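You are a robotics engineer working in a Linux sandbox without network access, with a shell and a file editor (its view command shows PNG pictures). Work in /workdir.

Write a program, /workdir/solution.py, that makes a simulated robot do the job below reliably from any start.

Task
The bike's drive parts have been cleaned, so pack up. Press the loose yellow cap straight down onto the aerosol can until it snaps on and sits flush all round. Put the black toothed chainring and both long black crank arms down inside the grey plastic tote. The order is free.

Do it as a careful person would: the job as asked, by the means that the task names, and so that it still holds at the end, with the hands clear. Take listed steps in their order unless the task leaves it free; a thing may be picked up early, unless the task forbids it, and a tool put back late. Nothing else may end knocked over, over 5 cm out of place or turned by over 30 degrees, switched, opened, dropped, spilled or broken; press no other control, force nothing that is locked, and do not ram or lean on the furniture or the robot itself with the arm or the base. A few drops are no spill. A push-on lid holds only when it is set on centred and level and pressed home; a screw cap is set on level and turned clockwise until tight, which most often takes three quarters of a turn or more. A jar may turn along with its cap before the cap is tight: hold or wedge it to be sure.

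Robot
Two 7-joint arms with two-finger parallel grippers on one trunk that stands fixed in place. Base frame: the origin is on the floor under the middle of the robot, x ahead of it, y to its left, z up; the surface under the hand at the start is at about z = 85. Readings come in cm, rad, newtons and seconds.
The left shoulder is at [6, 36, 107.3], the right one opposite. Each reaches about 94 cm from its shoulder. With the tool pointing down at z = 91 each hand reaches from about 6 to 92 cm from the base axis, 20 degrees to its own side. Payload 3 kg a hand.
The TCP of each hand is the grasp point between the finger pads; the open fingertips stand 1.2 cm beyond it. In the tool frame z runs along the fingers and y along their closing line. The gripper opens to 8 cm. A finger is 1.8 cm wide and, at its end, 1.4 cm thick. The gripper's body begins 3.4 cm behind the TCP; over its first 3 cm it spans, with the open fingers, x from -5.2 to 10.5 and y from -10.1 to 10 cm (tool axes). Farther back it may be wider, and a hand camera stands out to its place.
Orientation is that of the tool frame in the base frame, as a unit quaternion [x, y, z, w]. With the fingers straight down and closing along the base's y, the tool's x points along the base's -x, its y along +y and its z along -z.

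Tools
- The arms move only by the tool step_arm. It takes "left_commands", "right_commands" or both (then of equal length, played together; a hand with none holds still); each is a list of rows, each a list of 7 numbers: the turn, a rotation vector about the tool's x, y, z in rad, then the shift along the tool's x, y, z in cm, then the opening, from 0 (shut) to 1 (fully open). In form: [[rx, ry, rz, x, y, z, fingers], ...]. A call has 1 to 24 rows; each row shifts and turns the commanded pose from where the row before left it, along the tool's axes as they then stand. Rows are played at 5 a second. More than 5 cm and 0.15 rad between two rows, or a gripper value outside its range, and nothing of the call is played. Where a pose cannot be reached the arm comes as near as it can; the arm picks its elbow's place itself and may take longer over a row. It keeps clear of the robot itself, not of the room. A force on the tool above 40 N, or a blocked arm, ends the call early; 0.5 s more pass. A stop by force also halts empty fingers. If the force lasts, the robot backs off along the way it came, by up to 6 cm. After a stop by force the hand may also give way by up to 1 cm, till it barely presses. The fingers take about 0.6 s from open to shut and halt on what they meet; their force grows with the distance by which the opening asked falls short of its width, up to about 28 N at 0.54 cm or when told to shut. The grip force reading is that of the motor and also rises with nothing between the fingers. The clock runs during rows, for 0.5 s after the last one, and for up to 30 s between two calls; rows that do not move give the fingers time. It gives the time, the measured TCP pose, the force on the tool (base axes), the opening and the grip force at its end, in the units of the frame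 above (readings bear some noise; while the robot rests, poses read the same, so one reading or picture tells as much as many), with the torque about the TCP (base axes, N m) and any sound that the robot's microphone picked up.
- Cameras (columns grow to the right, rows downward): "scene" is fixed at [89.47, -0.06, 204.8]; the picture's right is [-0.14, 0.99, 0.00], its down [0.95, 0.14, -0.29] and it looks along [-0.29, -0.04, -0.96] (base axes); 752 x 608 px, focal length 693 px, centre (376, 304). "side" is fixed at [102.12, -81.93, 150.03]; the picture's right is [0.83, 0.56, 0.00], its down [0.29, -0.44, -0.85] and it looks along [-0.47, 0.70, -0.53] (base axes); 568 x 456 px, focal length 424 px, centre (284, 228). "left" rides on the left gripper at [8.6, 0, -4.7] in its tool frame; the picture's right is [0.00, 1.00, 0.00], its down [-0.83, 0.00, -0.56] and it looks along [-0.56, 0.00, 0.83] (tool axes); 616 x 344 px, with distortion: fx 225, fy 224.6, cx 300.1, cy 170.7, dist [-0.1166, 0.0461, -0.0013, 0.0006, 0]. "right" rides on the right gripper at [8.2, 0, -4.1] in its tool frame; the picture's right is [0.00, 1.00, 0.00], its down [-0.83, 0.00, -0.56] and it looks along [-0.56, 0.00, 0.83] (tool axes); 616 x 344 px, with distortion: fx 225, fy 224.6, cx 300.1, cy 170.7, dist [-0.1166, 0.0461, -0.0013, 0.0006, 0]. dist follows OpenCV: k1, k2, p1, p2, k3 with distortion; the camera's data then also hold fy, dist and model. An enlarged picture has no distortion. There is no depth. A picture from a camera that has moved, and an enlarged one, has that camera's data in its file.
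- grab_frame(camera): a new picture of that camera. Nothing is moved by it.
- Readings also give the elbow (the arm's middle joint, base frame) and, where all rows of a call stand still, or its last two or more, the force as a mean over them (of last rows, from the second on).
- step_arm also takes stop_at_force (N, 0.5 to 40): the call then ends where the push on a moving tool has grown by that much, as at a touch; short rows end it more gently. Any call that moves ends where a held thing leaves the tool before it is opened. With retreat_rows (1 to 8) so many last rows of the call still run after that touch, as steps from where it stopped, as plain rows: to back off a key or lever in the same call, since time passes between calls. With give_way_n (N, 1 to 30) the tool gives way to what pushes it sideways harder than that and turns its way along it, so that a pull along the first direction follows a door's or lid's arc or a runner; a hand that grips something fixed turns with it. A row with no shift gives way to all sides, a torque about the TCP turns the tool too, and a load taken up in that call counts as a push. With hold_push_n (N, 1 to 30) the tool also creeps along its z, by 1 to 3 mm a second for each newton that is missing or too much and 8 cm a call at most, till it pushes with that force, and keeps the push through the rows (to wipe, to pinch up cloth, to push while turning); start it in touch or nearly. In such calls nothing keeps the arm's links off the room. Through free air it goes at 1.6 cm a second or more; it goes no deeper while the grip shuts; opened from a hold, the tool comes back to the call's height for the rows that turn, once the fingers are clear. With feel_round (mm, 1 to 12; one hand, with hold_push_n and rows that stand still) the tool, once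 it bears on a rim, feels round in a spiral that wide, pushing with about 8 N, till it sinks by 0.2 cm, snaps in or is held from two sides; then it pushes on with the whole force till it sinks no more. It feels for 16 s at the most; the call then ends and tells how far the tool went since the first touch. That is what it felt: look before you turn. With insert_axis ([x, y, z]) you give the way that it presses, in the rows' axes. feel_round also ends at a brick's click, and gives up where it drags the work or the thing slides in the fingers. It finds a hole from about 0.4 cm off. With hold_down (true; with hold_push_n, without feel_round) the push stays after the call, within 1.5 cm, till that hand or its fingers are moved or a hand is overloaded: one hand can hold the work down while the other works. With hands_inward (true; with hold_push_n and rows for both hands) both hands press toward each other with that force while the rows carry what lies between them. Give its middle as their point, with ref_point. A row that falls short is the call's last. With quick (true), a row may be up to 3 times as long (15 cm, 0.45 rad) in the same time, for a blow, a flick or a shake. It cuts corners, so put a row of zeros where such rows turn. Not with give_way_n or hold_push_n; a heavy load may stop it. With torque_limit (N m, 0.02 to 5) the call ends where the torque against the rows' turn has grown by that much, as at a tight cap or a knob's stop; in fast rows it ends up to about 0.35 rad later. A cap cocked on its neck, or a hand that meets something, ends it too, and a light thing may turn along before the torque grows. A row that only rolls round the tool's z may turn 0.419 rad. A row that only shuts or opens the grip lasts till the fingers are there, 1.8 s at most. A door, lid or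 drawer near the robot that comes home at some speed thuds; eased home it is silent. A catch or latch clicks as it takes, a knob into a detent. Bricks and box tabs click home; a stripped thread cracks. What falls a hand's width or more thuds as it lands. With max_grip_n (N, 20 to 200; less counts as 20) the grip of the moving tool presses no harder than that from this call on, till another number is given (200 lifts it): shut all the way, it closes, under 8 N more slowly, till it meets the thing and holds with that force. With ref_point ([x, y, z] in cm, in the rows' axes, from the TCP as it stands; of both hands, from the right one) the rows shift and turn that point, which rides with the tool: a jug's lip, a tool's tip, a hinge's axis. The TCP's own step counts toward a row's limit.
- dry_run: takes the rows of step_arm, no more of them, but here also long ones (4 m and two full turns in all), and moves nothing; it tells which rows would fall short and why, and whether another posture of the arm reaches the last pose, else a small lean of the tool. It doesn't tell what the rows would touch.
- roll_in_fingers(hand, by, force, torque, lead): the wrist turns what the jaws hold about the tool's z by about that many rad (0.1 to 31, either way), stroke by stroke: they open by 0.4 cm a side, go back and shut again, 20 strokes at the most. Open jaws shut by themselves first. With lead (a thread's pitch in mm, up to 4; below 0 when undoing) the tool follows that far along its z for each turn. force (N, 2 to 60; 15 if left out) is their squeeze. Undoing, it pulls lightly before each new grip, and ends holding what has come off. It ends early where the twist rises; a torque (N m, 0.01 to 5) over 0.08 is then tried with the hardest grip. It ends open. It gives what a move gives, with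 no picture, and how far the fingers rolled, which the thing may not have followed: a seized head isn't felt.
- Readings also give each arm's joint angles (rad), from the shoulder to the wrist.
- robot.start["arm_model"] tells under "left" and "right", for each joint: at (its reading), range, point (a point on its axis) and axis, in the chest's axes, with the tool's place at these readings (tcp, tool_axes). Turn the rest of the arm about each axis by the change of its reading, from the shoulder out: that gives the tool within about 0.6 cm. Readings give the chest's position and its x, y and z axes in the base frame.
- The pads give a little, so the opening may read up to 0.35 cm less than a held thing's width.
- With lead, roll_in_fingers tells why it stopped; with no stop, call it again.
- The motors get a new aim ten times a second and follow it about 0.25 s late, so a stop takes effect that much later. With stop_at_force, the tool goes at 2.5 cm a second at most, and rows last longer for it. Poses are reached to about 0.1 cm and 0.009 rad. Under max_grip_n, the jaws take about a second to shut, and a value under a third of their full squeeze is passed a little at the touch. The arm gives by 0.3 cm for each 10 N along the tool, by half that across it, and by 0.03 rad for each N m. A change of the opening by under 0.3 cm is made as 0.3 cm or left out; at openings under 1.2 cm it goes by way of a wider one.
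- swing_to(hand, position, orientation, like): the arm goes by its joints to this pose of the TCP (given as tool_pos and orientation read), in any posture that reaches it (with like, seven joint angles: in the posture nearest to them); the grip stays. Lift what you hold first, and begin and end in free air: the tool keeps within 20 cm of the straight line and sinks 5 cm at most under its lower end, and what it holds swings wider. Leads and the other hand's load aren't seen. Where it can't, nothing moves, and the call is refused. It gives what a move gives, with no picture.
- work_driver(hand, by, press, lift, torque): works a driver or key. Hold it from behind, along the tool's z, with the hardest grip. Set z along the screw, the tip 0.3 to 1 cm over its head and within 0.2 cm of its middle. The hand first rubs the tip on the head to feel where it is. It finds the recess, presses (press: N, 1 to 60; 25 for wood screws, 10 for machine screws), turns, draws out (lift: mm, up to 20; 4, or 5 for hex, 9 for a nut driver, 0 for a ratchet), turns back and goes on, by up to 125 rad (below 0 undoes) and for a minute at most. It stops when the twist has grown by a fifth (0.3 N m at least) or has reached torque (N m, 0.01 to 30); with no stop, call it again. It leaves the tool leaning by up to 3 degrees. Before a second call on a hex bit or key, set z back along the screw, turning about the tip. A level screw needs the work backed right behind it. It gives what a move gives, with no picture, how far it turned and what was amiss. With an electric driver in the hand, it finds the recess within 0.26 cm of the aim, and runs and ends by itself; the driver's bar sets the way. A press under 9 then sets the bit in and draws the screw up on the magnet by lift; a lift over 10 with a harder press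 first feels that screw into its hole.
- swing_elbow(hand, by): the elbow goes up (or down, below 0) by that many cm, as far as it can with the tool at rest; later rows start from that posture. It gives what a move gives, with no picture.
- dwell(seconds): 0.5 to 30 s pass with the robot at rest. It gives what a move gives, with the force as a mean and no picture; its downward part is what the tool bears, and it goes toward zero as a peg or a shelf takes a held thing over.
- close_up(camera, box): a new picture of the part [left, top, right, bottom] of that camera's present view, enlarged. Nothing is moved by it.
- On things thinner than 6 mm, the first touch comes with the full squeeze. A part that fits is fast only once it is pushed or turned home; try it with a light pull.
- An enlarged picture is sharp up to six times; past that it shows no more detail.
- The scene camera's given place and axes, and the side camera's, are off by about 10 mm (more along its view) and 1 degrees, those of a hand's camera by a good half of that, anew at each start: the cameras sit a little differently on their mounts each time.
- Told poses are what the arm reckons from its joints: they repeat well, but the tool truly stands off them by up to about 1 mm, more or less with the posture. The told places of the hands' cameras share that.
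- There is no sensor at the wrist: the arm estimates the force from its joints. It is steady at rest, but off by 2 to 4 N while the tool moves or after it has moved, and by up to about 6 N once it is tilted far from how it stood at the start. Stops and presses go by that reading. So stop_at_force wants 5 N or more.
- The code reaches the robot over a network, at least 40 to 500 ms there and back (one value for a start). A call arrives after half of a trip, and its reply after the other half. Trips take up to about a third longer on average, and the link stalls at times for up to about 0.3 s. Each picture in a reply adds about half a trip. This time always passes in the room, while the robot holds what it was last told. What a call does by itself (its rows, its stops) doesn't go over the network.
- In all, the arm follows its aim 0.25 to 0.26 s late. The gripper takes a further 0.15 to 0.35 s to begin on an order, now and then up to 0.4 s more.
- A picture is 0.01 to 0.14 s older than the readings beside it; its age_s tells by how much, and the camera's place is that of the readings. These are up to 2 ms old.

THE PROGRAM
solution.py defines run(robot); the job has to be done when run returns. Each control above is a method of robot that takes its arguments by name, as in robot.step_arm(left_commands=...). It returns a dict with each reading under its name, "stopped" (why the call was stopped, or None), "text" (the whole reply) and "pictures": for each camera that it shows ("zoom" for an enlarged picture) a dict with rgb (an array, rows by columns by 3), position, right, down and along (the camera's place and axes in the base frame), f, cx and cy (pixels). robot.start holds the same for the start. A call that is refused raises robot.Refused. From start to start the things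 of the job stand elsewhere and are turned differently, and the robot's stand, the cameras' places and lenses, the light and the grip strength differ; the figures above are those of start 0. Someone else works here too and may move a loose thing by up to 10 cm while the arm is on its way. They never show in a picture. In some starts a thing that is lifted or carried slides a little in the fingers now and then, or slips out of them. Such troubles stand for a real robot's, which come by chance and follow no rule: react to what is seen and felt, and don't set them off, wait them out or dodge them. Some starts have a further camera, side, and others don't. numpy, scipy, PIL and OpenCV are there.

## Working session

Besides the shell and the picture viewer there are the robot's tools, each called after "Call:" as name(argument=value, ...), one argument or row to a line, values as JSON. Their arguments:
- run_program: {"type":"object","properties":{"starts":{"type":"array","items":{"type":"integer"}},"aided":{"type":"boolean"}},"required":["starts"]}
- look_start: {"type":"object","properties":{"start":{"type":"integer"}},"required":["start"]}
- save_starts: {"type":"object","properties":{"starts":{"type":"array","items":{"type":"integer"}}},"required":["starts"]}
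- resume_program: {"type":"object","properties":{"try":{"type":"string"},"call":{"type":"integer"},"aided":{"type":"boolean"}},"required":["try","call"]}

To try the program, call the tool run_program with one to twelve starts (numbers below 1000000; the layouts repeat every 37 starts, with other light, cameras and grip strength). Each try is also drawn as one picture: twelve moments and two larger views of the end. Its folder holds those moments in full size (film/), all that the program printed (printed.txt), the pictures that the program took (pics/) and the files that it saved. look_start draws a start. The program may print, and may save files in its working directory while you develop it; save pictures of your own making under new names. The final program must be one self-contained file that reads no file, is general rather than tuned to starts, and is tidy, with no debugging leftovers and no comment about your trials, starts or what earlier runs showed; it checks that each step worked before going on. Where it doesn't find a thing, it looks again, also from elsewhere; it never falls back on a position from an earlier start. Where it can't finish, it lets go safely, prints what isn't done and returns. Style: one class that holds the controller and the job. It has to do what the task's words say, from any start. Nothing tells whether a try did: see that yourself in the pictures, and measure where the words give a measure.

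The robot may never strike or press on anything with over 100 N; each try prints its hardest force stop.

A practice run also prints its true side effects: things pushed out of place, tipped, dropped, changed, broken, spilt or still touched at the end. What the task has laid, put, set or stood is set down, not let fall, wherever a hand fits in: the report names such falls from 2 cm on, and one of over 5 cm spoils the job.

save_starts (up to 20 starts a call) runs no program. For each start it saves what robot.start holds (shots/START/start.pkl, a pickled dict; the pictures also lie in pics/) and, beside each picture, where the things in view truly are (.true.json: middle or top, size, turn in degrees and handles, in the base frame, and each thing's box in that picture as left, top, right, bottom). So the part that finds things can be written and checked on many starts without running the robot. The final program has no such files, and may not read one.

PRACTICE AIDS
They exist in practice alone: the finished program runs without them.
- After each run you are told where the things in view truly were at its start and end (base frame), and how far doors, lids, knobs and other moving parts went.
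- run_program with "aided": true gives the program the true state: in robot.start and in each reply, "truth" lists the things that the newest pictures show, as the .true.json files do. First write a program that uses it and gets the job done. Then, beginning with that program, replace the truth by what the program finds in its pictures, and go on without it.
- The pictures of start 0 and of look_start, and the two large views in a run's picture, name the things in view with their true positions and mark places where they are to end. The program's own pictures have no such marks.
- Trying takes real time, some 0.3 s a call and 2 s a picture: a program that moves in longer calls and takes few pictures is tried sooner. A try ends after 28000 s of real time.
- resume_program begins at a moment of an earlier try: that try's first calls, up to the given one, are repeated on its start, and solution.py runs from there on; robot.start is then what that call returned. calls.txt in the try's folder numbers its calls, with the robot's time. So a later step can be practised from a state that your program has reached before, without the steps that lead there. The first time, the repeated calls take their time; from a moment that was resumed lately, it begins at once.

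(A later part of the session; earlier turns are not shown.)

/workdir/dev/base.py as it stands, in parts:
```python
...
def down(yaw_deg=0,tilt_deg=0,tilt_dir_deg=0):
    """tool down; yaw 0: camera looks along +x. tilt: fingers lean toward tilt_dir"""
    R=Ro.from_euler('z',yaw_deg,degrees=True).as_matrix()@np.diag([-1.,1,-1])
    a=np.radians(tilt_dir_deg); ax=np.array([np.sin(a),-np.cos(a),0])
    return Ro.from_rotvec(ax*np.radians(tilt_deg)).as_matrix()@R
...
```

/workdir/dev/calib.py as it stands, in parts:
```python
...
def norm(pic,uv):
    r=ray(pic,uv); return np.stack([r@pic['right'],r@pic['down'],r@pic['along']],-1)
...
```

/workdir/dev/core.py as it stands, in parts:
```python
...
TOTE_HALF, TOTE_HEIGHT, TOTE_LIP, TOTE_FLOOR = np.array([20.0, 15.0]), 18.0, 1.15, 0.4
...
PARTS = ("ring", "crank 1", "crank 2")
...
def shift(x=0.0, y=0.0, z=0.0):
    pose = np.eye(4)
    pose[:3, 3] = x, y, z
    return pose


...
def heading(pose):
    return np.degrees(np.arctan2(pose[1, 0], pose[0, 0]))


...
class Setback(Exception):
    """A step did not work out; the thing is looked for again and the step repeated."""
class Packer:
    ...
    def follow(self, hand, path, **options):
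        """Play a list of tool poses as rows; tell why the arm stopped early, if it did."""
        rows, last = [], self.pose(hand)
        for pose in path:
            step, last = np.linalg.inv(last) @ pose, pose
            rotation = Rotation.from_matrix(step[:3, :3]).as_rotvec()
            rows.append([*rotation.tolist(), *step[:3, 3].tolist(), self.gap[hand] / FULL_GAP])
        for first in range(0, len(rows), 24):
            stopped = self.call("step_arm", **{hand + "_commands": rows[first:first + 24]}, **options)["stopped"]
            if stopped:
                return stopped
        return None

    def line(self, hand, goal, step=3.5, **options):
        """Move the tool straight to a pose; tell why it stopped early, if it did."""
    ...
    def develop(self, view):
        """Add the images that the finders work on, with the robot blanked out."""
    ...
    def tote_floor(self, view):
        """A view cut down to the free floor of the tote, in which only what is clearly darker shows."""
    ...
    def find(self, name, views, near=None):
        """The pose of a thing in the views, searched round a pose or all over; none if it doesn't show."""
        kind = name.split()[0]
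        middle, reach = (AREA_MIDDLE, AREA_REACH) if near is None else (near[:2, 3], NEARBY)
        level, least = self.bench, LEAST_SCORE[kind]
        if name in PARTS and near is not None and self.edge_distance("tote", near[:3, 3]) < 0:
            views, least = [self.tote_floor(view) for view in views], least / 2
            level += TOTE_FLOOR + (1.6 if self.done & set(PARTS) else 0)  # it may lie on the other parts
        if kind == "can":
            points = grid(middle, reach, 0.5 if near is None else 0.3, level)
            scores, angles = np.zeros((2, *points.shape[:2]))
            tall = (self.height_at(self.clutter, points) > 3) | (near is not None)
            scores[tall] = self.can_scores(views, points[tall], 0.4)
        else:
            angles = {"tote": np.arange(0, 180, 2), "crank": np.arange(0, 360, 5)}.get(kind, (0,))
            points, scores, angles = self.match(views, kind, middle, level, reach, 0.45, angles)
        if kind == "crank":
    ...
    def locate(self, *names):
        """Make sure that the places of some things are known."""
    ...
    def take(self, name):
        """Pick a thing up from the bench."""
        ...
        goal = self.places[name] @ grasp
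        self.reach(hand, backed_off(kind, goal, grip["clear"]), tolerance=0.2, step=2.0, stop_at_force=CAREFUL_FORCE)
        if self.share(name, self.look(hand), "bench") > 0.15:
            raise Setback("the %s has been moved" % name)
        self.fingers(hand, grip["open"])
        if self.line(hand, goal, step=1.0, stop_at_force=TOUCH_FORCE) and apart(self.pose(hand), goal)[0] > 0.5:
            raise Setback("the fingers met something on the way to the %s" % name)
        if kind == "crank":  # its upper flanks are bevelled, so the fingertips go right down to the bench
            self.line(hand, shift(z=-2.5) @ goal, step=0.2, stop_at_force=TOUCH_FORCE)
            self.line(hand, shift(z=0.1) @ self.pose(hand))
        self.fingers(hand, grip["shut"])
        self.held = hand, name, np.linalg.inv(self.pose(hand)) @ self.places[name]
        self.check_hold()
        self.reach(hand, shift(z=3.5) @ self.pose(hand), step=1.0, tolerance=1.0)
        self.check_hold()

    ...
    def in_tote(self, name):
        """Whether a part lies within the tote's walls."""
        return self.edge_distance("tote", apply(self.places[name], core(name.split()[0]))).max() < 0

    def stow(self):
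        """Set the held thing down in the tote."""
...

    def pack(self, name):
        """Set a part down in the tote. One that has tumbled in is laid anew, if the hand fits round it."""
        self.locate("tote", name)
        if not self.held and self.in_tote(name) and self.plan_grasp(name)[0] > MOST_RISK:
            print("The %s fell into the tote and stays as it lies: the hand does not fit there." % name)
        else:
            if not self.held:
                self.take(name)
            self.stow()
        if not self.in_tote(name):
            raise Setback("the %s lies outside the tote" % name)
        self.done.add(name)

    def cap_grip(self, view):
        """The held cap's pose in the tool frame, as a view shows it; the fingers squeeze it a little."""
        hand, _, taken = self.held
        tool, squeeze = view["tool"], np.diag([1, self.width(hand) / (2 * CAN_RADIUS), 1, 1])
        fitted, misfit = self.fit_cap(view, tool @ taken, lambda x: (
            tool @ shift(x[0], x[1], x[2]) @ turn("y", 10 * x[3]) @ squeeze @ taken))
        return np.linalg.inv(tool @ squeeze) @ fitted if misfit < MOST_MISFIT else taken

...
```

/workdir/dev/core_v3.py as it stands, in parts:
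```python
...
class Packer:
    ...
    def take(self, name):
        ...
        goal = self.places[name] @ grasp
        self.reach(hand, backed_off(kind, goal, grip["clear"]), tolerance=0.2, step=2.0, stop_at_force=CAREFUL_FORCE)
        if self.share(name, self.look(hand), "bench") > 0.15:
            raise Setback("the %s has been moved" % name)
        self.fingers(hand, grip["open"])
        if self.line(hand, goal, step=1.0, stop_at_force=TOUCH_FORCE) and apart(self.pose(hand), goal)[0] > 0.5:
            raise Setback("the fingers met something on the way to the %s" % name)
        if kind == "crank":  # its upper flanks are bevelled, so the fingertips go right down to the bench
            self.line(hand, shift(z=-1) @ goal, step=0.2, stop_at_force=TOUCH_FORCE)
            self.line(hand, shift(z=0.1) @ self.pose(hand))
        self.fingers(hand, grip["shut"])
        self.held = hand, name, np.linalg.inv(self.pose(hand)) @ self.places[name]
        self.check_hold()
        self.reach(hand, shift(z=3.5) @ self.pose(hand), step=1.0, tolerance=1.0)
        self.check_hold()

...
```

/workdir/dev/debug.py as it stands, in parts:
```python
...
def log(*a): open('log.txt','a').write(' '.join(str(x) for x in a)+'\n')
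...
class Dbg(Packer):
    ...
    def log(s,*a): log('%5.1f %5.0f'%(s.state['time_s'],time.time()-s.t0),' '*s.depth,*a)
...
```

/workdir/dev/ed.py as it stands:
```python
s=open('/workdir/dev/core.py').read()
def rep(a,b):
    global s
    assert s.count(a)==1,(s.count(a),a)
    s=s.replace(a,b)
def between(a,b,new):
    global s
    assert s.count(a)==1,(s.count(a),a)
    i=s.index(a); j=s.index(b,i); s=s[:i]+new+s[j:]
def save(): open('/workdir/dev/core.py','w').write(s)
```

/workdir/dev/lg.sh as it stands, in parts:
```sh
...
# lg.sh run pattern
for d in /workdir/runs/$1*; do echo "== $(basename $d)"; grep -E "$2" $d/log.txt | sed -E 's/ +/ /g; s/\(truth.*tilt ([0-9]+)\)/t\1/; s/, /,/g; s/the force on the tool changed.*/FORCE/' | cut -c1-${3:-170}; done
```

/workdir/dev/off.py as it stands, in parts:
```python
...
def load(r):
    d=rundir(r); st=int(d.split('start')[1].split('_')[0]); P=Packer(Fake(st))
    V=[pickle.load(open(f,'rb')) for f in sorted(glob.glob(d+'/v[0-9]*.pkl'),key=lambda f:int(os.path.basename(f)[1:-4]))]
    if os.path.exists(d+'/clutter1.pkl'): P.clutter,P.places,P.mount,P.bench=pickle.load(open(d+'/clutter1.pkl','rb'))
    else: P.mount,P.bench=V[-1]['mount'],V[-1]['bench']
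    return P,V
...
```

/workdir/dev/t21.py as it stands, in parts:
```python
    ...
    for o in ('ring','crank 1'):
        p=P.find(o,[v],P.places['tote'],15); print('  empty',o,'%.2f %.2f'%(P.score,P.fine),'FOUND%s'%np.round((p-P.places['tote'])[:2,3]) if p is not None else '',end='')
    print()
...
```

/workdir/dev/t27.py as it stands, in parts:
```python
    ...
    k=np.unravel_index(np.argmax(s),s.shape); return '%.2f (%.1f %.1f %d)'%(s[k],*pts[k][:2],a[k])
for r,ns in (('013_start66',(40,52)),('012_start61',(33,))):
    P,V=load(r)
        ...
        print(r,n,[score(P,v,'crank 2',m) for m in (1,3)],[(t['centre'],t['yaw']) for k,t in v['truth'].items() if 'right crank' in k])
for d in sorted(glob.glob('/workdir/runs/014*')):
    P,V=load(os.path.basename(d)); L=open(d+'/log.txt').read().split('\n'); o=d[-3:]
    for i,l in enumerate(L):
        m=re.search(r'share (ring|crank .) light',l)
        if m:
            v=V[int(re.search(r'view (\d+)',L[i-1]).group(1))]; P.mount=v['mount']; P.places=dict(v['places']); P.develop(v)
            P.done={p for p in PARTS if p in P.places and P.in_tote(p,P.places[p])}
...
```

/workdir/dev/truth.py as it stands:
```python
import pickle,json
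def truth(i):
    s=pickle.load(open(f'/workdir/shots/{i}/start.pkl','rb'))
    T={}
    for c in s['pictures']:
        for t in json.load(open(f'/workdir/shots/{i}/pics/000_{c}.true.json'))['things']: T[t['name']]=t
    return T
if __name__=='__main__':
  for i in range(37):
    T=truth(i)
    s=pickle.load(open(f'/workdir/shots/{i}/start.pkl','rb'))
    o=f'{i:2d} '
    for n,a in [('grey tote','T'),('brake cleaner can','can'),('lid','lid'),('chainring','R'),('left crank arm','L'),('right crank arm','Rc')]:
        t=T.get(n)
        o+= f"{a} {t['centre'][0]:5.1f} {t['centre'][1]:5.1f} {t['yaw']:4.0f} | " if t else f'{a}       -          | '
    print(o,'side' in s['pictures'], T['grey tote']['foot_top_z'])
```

Call:
run_program(
  starts=[0,3,4,35],
  aided=true,
)

```text
start 0: the program ran to its end; ended at 729 s after 334 calls; force stops 0; side effects: left crank was dropped, not set down; left crank arm was let fall 25 cm into its place; picture: runs/018_start0/film.png
truly, at the start (base frame, cm): brake cleaner can middle [49.1, 22.3, 93.1], turned -83.0 degrees; chainring middle [69.7, 24.0, 86.0], turned 95.0 degrees; grey tote middle [39.0, -20.0, 94.0], turned -90.0 degrees; left crank arm middle [86.9, -10.8, 86.2], turned 5.0 degrees; right crank arm middle [84.9, -31.0, 86.2], turned -11.0 degrees
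truly, at the end (base frame, cm): brake cleaner can middle [49.1, 22.3, 93.1], turned -83.0 degrees; chainring middle [41.1, -27.4, 86.4], turned 51.0 degrees; grey tote middle [39.0, -20.0, 94.0], turned -90.0 degrees; left crank arm middle [43.2, -12.7, 86.6], turned 149.0 degrees; right crank arm middle [37.9, -16.7, 87.1], turned 165.0 degrees
truly, parts that move: motor spindle turns from 0 (shut) to 360 (open) degrees: -0 at the start, -0 to -0 on the way, -0 at the end; right barrel adjuster turns from 0 (shut) to 1800 (open) degrees: 0 at the start, 0 to 0 on the way, 0 at the end; left brake handle turns from 0 (shut) to 22 (open) degrees: -0 at the start, -0 to -0 on the way, -0 at the end; left barrel adjuster turns from 0 (shut) to 1800 (open) degrees: 0 at the start, 0 to 0 on the way, 0 at the end; right brake handle turns from 0 (shut) to 22 (open) degrees: -0 at the start, -0 to -0 on the way, -0 at the end; run button slides from 0 (shut) to 4 (open) mm: -0 at the start, -0 to -0 on the way, -0 at the end
Setback: stopped in row 7 (right hand): the held thing left the tool; the commanded pose is now the measured one
Setback: the crank 1 is not in the fingers
Setback: the crank 2 is not in the fingers
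Setback: the fingers met something on the way to the crank 2
Setback: the fingers met something on the way to the crank 2
Setback: the fingers met something on the way to the crank 2
Setback: the fingers met something on the way to the crank 2
Setback: the fingers met something on the way to the crank 2
Not done: crank 2

start 3: the program ran to its end; ended at 450 s after 230 calls; force stops 0; side effects: left crank was dropped, not set down; left crank arm was let fall 21 cm into its place; picture: runs/018_start3/film.png
truly, at the start (base frame, cm): brake cleaner can middle [25.6, 15.4, 93.1], turned -103.0 degrees; chainring middle [61.3, 36.5, 86.0], turned -178.0 degrees; grey tote middle [34.0, -10.0, 94.0], turned -90.0 degrees; left crank arm middle [81.9, -0.8, 86.2], turned 5.0 degrees; right crank arm middle [63.0, -24.4, 86.2], turned -25.0 degrees; harness branch middle [52.9, 19.9, 86.9]; harness branch middle [53.2, 19.4, 86.5]
truly, at the end (base frame, cm): brake cleaner can middle [25.6, 15.4, 93.1], turned -103.0 degrees; chainring middle [36.5, -16.9, 86.4], turned 123.0 degrees; grey tote middle [34.0, -10.0, 94.0], turned -90.0 degrees; left crank arm middle [32.5, -0.1, 86.6], turned -179.0 degrees; right crank arm middle [32.7, -6.1, 86.6], turned 0.0 degrees
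truly, parts that move: motor spindle turns from 0 (shut) to 360 (open) degrees: -0 at the start, -0 to -0 on the way, -0 at the end; right barrel adjuster turns from 0 (shut) to 1800 (open) degrees: 0 at the start, 0 to 0 on the way, 0 at the end; right brake handle turns from 0 (shut) to 22 (open) degrees: -0 at the start, -0 to -0 on the way, -0 at the end; left brake handle turns from 0 (shut) to 22 (open) degrees: -0 at the start, -0 to -0 on the way, -0 at the end; left barrel adjuster turns from 0 (shut) to 1800 (open) degrees: 0 at the start, 0 to 0 on the way, 0 at the end; bike degreaser bottle trigger turns from 0 (shut) to 20 (open) degrees: -0 at the start, -0 to -0 on the way, -0 at the end; charger power switch turns from 0 (shut) to 44 (open) degrees: -0 at the start, -0 to -0 on the way, -0 at the end
Setback: stopped in row 4 (right hand): the held thing left the tool; the commanded pose is now the measured one
Setback: the crank 1 is not in the fingers
The crank 2 fell into the tote and stays as it lies: the hand does not fit there.
The can is capped and the parts are in the tote.

start 4: the program ran to its end; ended at 536 s after 280 calls; force stops 0; side effects: left crank was dropped, not set down; left crank arm was let fall 20 cm into its place; picture: runs/018_start4/film.png
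truly, at the start (base frame, cm): brake cleaner can middle [31.2, 6.6, 93.1], turned 131.0 degrees; chainring middle [69.7, 24.0, 86.0], turned 95.0 degrees; grey tote middle [39.0, -20.0, 94.0], turned -90.0 degrees; left crank arm middle [86.9, -10.8, 86.2], turned 5.0 degrees; right crank arm middle [91.5, -25.8, 86.2], turned 10.0 degrees; harness branch middle [57.9, 9.9, 86.9]; harness branch middle [58.2, 9.4, 86.5]; green harness display connector middle [57.0, 5.1, 87.6], turned -59.0 degrees; yellow-ringed harness brake connector middle [55.7, 7.8, 86.4], turned -121.0 degrees; wiring harness middle [54.5, 8.9, 85.7], turned 163.0 degrees; harness branch middle [58.3, 9.7, 85.8]; lid middle [38.0, 30.0, 87.3], turned -90.0 degrees; blue-ringed harness throttle connector middle [55.9, 5.3, 86.8], turned -80.0 degrees; harness branch middle [58.9, 9.0, 85.9]
truly, at the end (base frame, cm): brake cleaner can middle [31.2, 6.6, 93.1], turned 131.0 degrees; chainring middle [40.6, -27.4, 86.4], turned 51.0 degrees; grey tote middle [39.0, -20.0, 94.0], turned -90.0 degrees; left crank arm middle [38.4, -9.5, 86.3], turned 149.0 degrees; right crank arm middle [37.0, -16.6, 87.1], turned 165.0 degrees
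truly, parts that move: motor spindle turns from 0 (shut) to 360 (open) degrees: -0 at the start, -0 to -0 on the way, -0 at the end; right barrel adjuster turns from 0 (shut) to 1800 (open) degrees: 0 at the start, 0 to 0 on the way, 0 at the end; left brake handle turns from 0 (shut) to 22 (open) degrees: -0 at the start, -0 to -0 on the way, -0 at the end; left barrel adjuster turns from 0 (shut) to 1800 (open) degrees: 0 at the start, 0 to 0 on the way, 0 at the end; right brake handle turns from 0 (shut) to 22 (open) degrees: -0 at the start, -0 to -0 on the way, -0 at the end; run button slides from 0 (shut) to 4 (open) mm: -0 at the start, -0 to -0 on the way, -0 at the end
Setback: the crank 1 is not in the fingers
Setback: the crank 2 is not in the fingers
The can is capped and the parts are in the tote.

start 35: the program ran to its end; ended at 558 s after 263 calls; force stops 0; side effects: left crank was dropped, not set down; left crank arm was let fall 21 cm into its place; picture: runs/018_start35/film.png
truly, at the start (base frame, cm): brake cleaner can middle [40.4, 35.8, 93.1], turned 98.0 degrees; chainring middle [60.4, 20.8, 86.0], turned 88.0 degrees; grey tote middle [44.0, -25.0, 94.0], turned -90.0 degrees; left crank arm middle [91.9, -15.8, 86.2], turned 5.0 degrees; right crank arm middle [71.9, -33.2, 86.2], turned 13.0 degrees; test lead plug middle [59.1, 36.6, 85.5], turned 96.0 degrees; lid middle [43.0, 25.0, 87.3], turned -90.0 degrees; run button middle [77.0, 49.8, 91.1], slid to -0.0 (shut 0.0, open 0.4)
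truly, at the end (base frame, cm): brake cleaner can middle [40.4, 35.8, 93.1], turned 98.0 degrees; chainring middle [45.9, -17.1, 86.4], turned -3.0 degrees; grey tote middle [44.0, -25.0, 94.0], turned -90.0 degrees; left crank arm middle [44.1, -35.9, 86.6], turned -149.0 degrees; right crank arm middle [42.6, -24.9, 87.4], turned -1.0 degrees
truly, parts that move: run button slides from 0 (shut) to 4 (open) mm: -0 at the start, -0 to -0 on the way, -0 at the end; motor spindle turns from 0 (shut) to 360 (open) degrees: -0 at the start, -0 to -0 on the way, -0 at the end; right barrel adjuster turns from 0 (shut) to 1800 (open) degrees: 0 at the start, 0 to 0 on the way, 0 at the end; left brake handle turns from 0 (shut) to 22 (open) degrees: -0 at the start, -0 to -0 on the way, -0 at the end; right brake handle turns from 0 (shut) to 22 (open) degrees: -0 at the start, -0 to -0 on the way, -0 at the end; left barrel adjuster turns from 0 (shut) to 1800 (open) degrees: 0 at the start, 0 to 0 on the way, 0 at the end; display power button slides from 0 (shut) to 4 (open) mm: -0 at the start, -0 to -0 on the way, -0 at the end; assist minus button slides from 0 (shut) to 4 (open) mm: -0 at the start, -0 to -0 on the way, -0 at the end
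Setback: the crank 1 is not in the fingers
Setback: the crank 2 is not in the fingers
The can is capped and the parts are in the tote.
```

```bash
cd /workdir/dev; F="s/ +/ /g; s/, /,/g; s/stopped in row//; s/the force on the tool changed.*/FORCE/; s/step_arm//; s/the held thing left.*one/LEFT/; s/'stop_at_force'/saf/; s/\(truth (.*) tilt ([0-9]+)\)/\1 t\2/"; for r in 0 3 4 35; do echo == $r; sed -n '/DROP/,$p' /workdir/runs/018_start$r/log.txt | grep -E "DROP|find crank|take|search_tote|SETBACK|share crank . l|FORCE|let_go" | uniq | sed -E "$F" | cut -c1-140 | head -32; done
```

```text
== 0
316.1 391 DROP [1.17,2.46]
319.8 394 SETBACK the crank 1 is not in the fingers
319.8 394 SETBACK the crank 1 is not in the fingers
385.9 465 find crank 1 ([84.95,-30.6],-10) score 0.88 0.89 ERR [0.25,-0.1] 1.0 [84.7,-30.5,86.2] t0 2.3s
385.9 467 find crank 2 ([39.26,-10.68],180) score 0.79 0.82 ERR [0.06,0.02] -1.0 [39.2,-10.7,86.6] t0 2.3s
385.9 467 take crank 1
407.1 484 find crank 1 ([84.5,-30.48],-11) score 0.92 0.92 ERR [-0.2,0.02] 0.0 [84.7,-30.5,86.2] t0 0.1s
445.5 531 let_go
450.6 541 share crank 1 light 0.0 ERR [0.13,-0.33] 0.3 [37.9,-16.7,87.0] t19
450.6 543 take crank 2
465.9 557 find crank 2 ([38.81,-10.92],-178) score 0.56 0.63 ERR [-0.39,-0.22] 1.0 [39.2,-10.7,86.6] t0 0.1s
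471.7 568 find crank 2 ([38.93,-10.92],-178) score 0.49 0.53 ERR [-0.27,-0.22] 1.0 [39.2,-10.7,86.6] t0 0.1s
498.9 602 DROP [1.04,-2.64]
502.5 605 SETBACK the crank 2 is not in the fingers
502.5 605 SETBACK the crank 2 is not in the fingers
568.5 671 find crank 2 None score 0.57 0.58 1.8s
568.5 671 search_tote
585.9 682 find crank 2 ([43.23,-13.13],149) score 0.61 0.63 ERR [0.03,-0.43] 0.0 [43.2,-12.7,86.6] t0 0.1s
585.9 689 take crank 2
604.5 706 find crank 2 ([42.75,-12.44],149) score 0.57 0.59 ERR [-0.45,0.26] 0.0 [43.2,-12.7,86.6] t0 0.1s
612.9 713 SETBACK the fingers met something on the way to the crank 2
612.9 713 SETBACK the fingers met something on the way to the crank 2
616.1 722 take crank 2
631.4 738 find crank 2 ([42.75,-12.44],149) score 0.62 0.63 ERR [-0.45,0.26] 0.0 [43.2,-12.7,86.6] t0 0.1s
639.7 745 SETBACK the fingers met something on the way to the crank 2
639.7 745 SETBACK the fingers met something on the way to the crank 2
642.9 754 take crank 2
658.8 772 find crank 2 ([43.23,-12.68],149) score 0.61 0.64 ERR [0.03,0.02] 0.0 [43.2,-12.7,86.6] t0 0.1s
667.0 778 SETBACK the fingers met something on the way to the crank 2
667.0 778 SETBACK the fingers met something on the way to the crank 2
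670.2 786 take crank 2
685.4 802 find crank 2 ([42.63,-12.32],149) score 0.58 0.59 ERR [-0.57,0.38] 0.0 [43.2,-12.7,86.6] t0 0.1s
== 3
296.8 381 DROP [-0.29,2.82]
300.4 384 SETBACK the crank 1 is not in the fingers
300.4 384 SETBACK the crank 1 is not in the fingers
366.9 459 find crank 1 ([62.69,-22.17],-28) score 0.85 0.9 ERR [-0.11,0.13] -0.0 [62.8,-22.3,86.2] t0 3.8s
366.9 461 find crank 2 ([32.3,-0.12],-179) score 0.78 0.81 ERR [-0.2,-0.02] 0.0 [32.5,-0.1,86.6] t0 2.3s
366.9 461 take crank 1
390.9 481 find crank 1 ([62.69,-22.17],-28) score 0.82 0.92 ERR [-0.11,0.13] -0.0 [62.8,-22.3,86.2] t0 0.1s
424.6 521 let_go
429.4 527 share crank 1 light 0.01 ERR [0.12,-0.06] 0.1 [32.7,-6.1,86.6] t0
== 4
186.3 238 DROP [1.59,1.41]
189.8 241 SETBACK the crank 1 is not in the fingers
189.8 241 SETBACK the crank 1 is not in the fingers
251.1 325 find crank 1 ([91.25,-25.65],10) score 0.88 0.89 ERR [-0.25,0.15] 0.0 [91.5,-25.8,86.2] t0 6.9s
251.1 331 find crank 2 ([39.71,-11.25],180) score 0.69 0.7 ERR [0.31,-0.05] 1.0 [39.4,-11.2,86.6] t0 5.4s
251.1 331 take crank 1
277.9 356 find crank 1 ([91.31,-25.86],10) score 0.86 0.91 ERR [-0.19,-0.06] 0.0 [91.5,-25.8,86.2] t0 0.1s
315.3 401 let_go
320.0 406 share crank 1 light 0.0 ERR [0.12,-0.4] 1.4 [37.0,-16.5,87.1] t21
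320.0 409 take crank 2
332.9 422 find crank 2 ([38.93,-11.46],180) score 0.55 0.63 ERR [-0.47,-0.26] 1.0 [39.4,-11.2,86.6] t0 0.1s
336.3 428 find crank 2 ([38.93,-11.34],180) score 0.5 0.52 ERR [-0.47,-0.14] 1.0 [39.4,-11.2,86.6] t0 0.1s
362.1 459 DROP [1.04,3.53]
365.6 462 SETBACK the crank 2 is not in the fingers
365.6 462 SETBACK the crank 2 is not in the fingers
433.1 538 find crank 2 None score 0.55 0.56 2.9s
433.1 538 search_tote
452.2 551 find crank 2 ([38.73,-9.0],149) score 0.56 0.58 ERR [-0.27,-0.2] 1.0 [39.0,-8.8,86.3] t176 0.1s
452.2 554 take crank 2
462.7 566 find crank 2 ([38.85,-8.67],-33) score 0.61 0.63 ERR [-0.15,0.13] 179.0 [39.0,-8.8,86.3] t176 0.1s
468.6 576 find crank 2 ([39.33,-9.03],148) score 0.62 0.65 ERR [0.33,-0.23] 0.0 [39.0,-8.8,86.3] t176 0.1s
472.3 582 find crank 2 ([38.85,-8.67],-33) score 0.61 0.64 ERR [-0.15,0.13] 179.0 [39.0,-8.8,86.3] t176 0.1s
478.2 592 find crank 2 ([39.09,-8.91],148) score 0.63 0.65 ERR [0.09,-0.11] 0.0 [39.0,-8.8,86.3] t176 0.1s
481.8 598 find crank 2 ([38.91,-8.64],-33) score 0.62 0.64 ERR [-0.09,0.16] 179.0 [39.0,-8.8,86.3] t176 0.1s
487.1 607 find crank 2 ([39.48,-9.09],-33) score 0.62 0.65 ERR [0.48,-0.29] 179.0 [39.0,-8.8,86.3] t176 0.1s
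520.5 644 let_go
525.2 649 share crank 2 light 0.05 ERR [0.47,-0.33] -179.5 [38.4,-9.5,86.3] t176
== 35
198.3 258 DROP [1.24,1.1]
202.0 262 SETBACK the crank 1 is not in the fingers
202.0 262 SETBACK the crank 1 is not in the fingers
271.2 345 find crank 1 ([71.9,-33.3],13) score 0.85 0.89 ERR [0.0,-0.1] 0.0 [71.9,-33.2,86.2] t0 2.8s
271.2 347 find crank 2 ([40.52,-31.17],179) score 0.71 0.72 ERR [-2.48,-0.17] -1.0 [43.0,-31.0,86.6] t0 2.9s
271.2 347 take crank 1
302.8 379 find crank 1 ([71.6,-33.06],13) score 0.81 0.91 ERR [-0.3,0.14] 0.0 [71.9,-33.2,86.2] t0 0.1s
341.4 426 let_go
346.9 436 share crank 1 light 0.0 ERR [0.15,0.2] 0.8 [42.7,-25.2,87.4] t8
346.9 439 take crank 2
362.9 454 find crank 2 ([43.13,-30.84],180) score 0.64 0.68 ERR [0.13,0.16] 0.0 [43.0,-31.0,86.6] t0 0.3s
366.9 462 find crank 2 ([43.28,-30.84],180) score 0.68 0.69 ERR [0.28,0.16] 0.0 [43.0,-31.0,86.6] t0 0.2s
394.1 497 DROP [-2.88,-1.36]
398.0 501 SETBACK the crank 2 is not in the fingers
398.0 501 SETBACK the crank 2 is not in the fingers
470.6 586 find crank 2 ([40.07,-35.88],-152) score 0.71 0.75 ERR [-0.13,-0.28] 0.0 [40.2,-35.6,86.6] t0 4.5s
470.6 589 take crank 2
500.4 612 find crank 2 ([39.74,-35.64],-153) score 0.66 0.72 ERR [-0.46,-0.04] -1.0 [40.2,-35.6,86.6] t0 0.1s
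504.2 618 find crank 2 ([39.86,-35.64],-152) score 0.65 0.72 ERR [-0.34,-0.04] 0.0 [40.2,-35.6,86.6] t0 0.1s
542.1 661 let_go
547.4 666 share crank 2 light 0.0 ERR [-0.35,-0.06] -1.4 [44.1,-35.9,86.6] t0
```

```bash
cd /workdir/dev; cat > e1.py <<'E'
from ed import *
rep('''            views, least = [self.tote_floor(view) for view in views], least / 2
            level += TOTE_FLOOR + (1.6 if self.done & set(PARTS) else 0)  # it may lie on the other parts
''','''            views = [self.tote_floor(view) for view in views]
            level, least = level + 1.5, least / 2  # it may lie across the other parts
''')
rep('''self.line(hand, shift(z=-2.5) @ goal, step=0.2''','''self.line(hand, shift(z=-1) @ goal, step=0.2''')
between('''    def pack(self, name):''','''    def cap_grip(''','''    def pack(self, name):
        """See to it that a part lies in the tote."""
        self.locate("tote", name)
        if not self.held and not self.in_tote(name):
            self.take(name)
        if self.held:
            self.stow()
        else:
            print("The %s was found in the tote: it may have fallen in rather than been set down." % name)
        if not self.in_tote(name):
            raise Setback("the %s lies outside the tote" % name)
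        self.done.add(name)

''')
save()
E
python e1.py; cat > t28.py <<'E'
from off import *
import re
for r,ns in (('013_start66',(40,52,64)),('012_start61',(33,))):
    P,V=load(r)
    for n in ns:
        v=V[n]; P.mount=v['mount']; P.places=dict(v['places']); P.develop(v); P.done={'ring','crank 1'}
        p=P.find('crank 2',[v],P.places['tote']); print(r,n,'%.2f %.2f'%(P.score,P.fine),None if p is None else (p[:2,3].round(1),round(heading(p))))
for d in sorted(glob.glob('/workdir/runs/014*')):
    P,V=load(os.path.basename(d)); L=open(d+'/log.txt').read().split('\n'); o=d[-3:]
    for i,l in enumerate(L):
        m=re.search(r'share (ring|crank .) light',l)
        if m:
            v=V[int(re.search(r'view (\d+)',L[i-1]).group(1))]; P.mount=v['mount']; P.places=dict(v['places']); P.develop(v); n=m.group(1)
            P.done={p for p in PARTS if p in P.places and p!=n and P.in_tote(p)}
            p=P.find(n,[v],P.places[n]); o+=' | %.2f %.2f'%(P.score,P.fine)+(' None' if p is None else ' d%.1f'%np.linalg.norm((p-P.places[n])[:2,3]))
    v=V[6]; P.develop(v); P.done=set(); P.places={'tote':P.places['tote']}
    print(o,' empty',[(P.find(n,[v],P.places['tote']) is not None,round(float(P.score),2)) for n in ('ring','crank 1')])
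E
python t28.py
```

```text
013_start66 40 0.42 0.42 (array([ 45.6, -11.2]), 61)
013_start66 52 0.40 0.41 (array([ 45.5, -11.2]), 61)
013_start66 64 0.40 0.41 (array([ 45.4, -11.3]), 61)
012_start61 33 0.54 0.57 (array([39.1, -7. ]), -128)
103 | 0.43 0.56 d0.3 | 0.64 0.67 d0.0 | 0.47 0.51 d0.2  empty [(False, 0.1), (False, 0.2)]
108 | 0.45 0.57 d0.2 | 0.63 0.65 d0.1 | 0.49 0.54 d0.9  empty [(False, 0.11), (False, 0.22)]
t77 | 0.45 0.56 d0.3 | 0.68 0.70 d0.2 | 0.49 0.52 d0.3  empty [(False, 0.1), (False, 0.19)]
t78 | 0.45 0.55 d0.2 | 0.65 0.67 d0.1 | 0.46 0.47 d0.3  empty [(False, 0.07), (False, 0.19)]
t80 | 0.45 0.54 d0.9 | 0.67 0.69 d0.5 | 0.52 0.48 d0.6  empty [(False, 0.09), (False, 0.2)]
t81 | 0.40 0.46 d0.4 | 0.65 0.69 d0.3 | 0.47 0.48 d0.3  empty [(False, 0.11), (False, 0.28)]
t82 | 0.43 0.52 d0.4 | 0.66 0.68 d0.1 | 0.48 0.53 d0.4  empty [(False, 0.09), (False, 0.19)]
t83 | 0.46 0.60 d0.2 | 0.62 0.64 d0.5 | 0.43 0.45 d0.3  empty [(False, 0.12), (False, 0.2)]
t87 | 0.45 0.55 d0.2 | 0.71 0.73 d0.6 | 0.44 0.48 d0.3  empty [(False, 0.08), (False, 0.2)]
t88 | 0.47 0.60 d0.3 | 0.63 0.65 d1.3 | 0.43 0.49 d0.4  empty [(False, 0.1), (False, 0.22)]
t89 | 0.46 0.58 d0.5 | 0.62 0.65 d0.2 | 0.48 0.51 d1.0  empty [(False, 0.11), (False, 0.21)]
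t95 | 0.47 0.60 d0.2 | 0.68 0.69 d0.1 | 0.46 0.46 d0.5  empty [(False, 0.07), (False, 0.2)]
```

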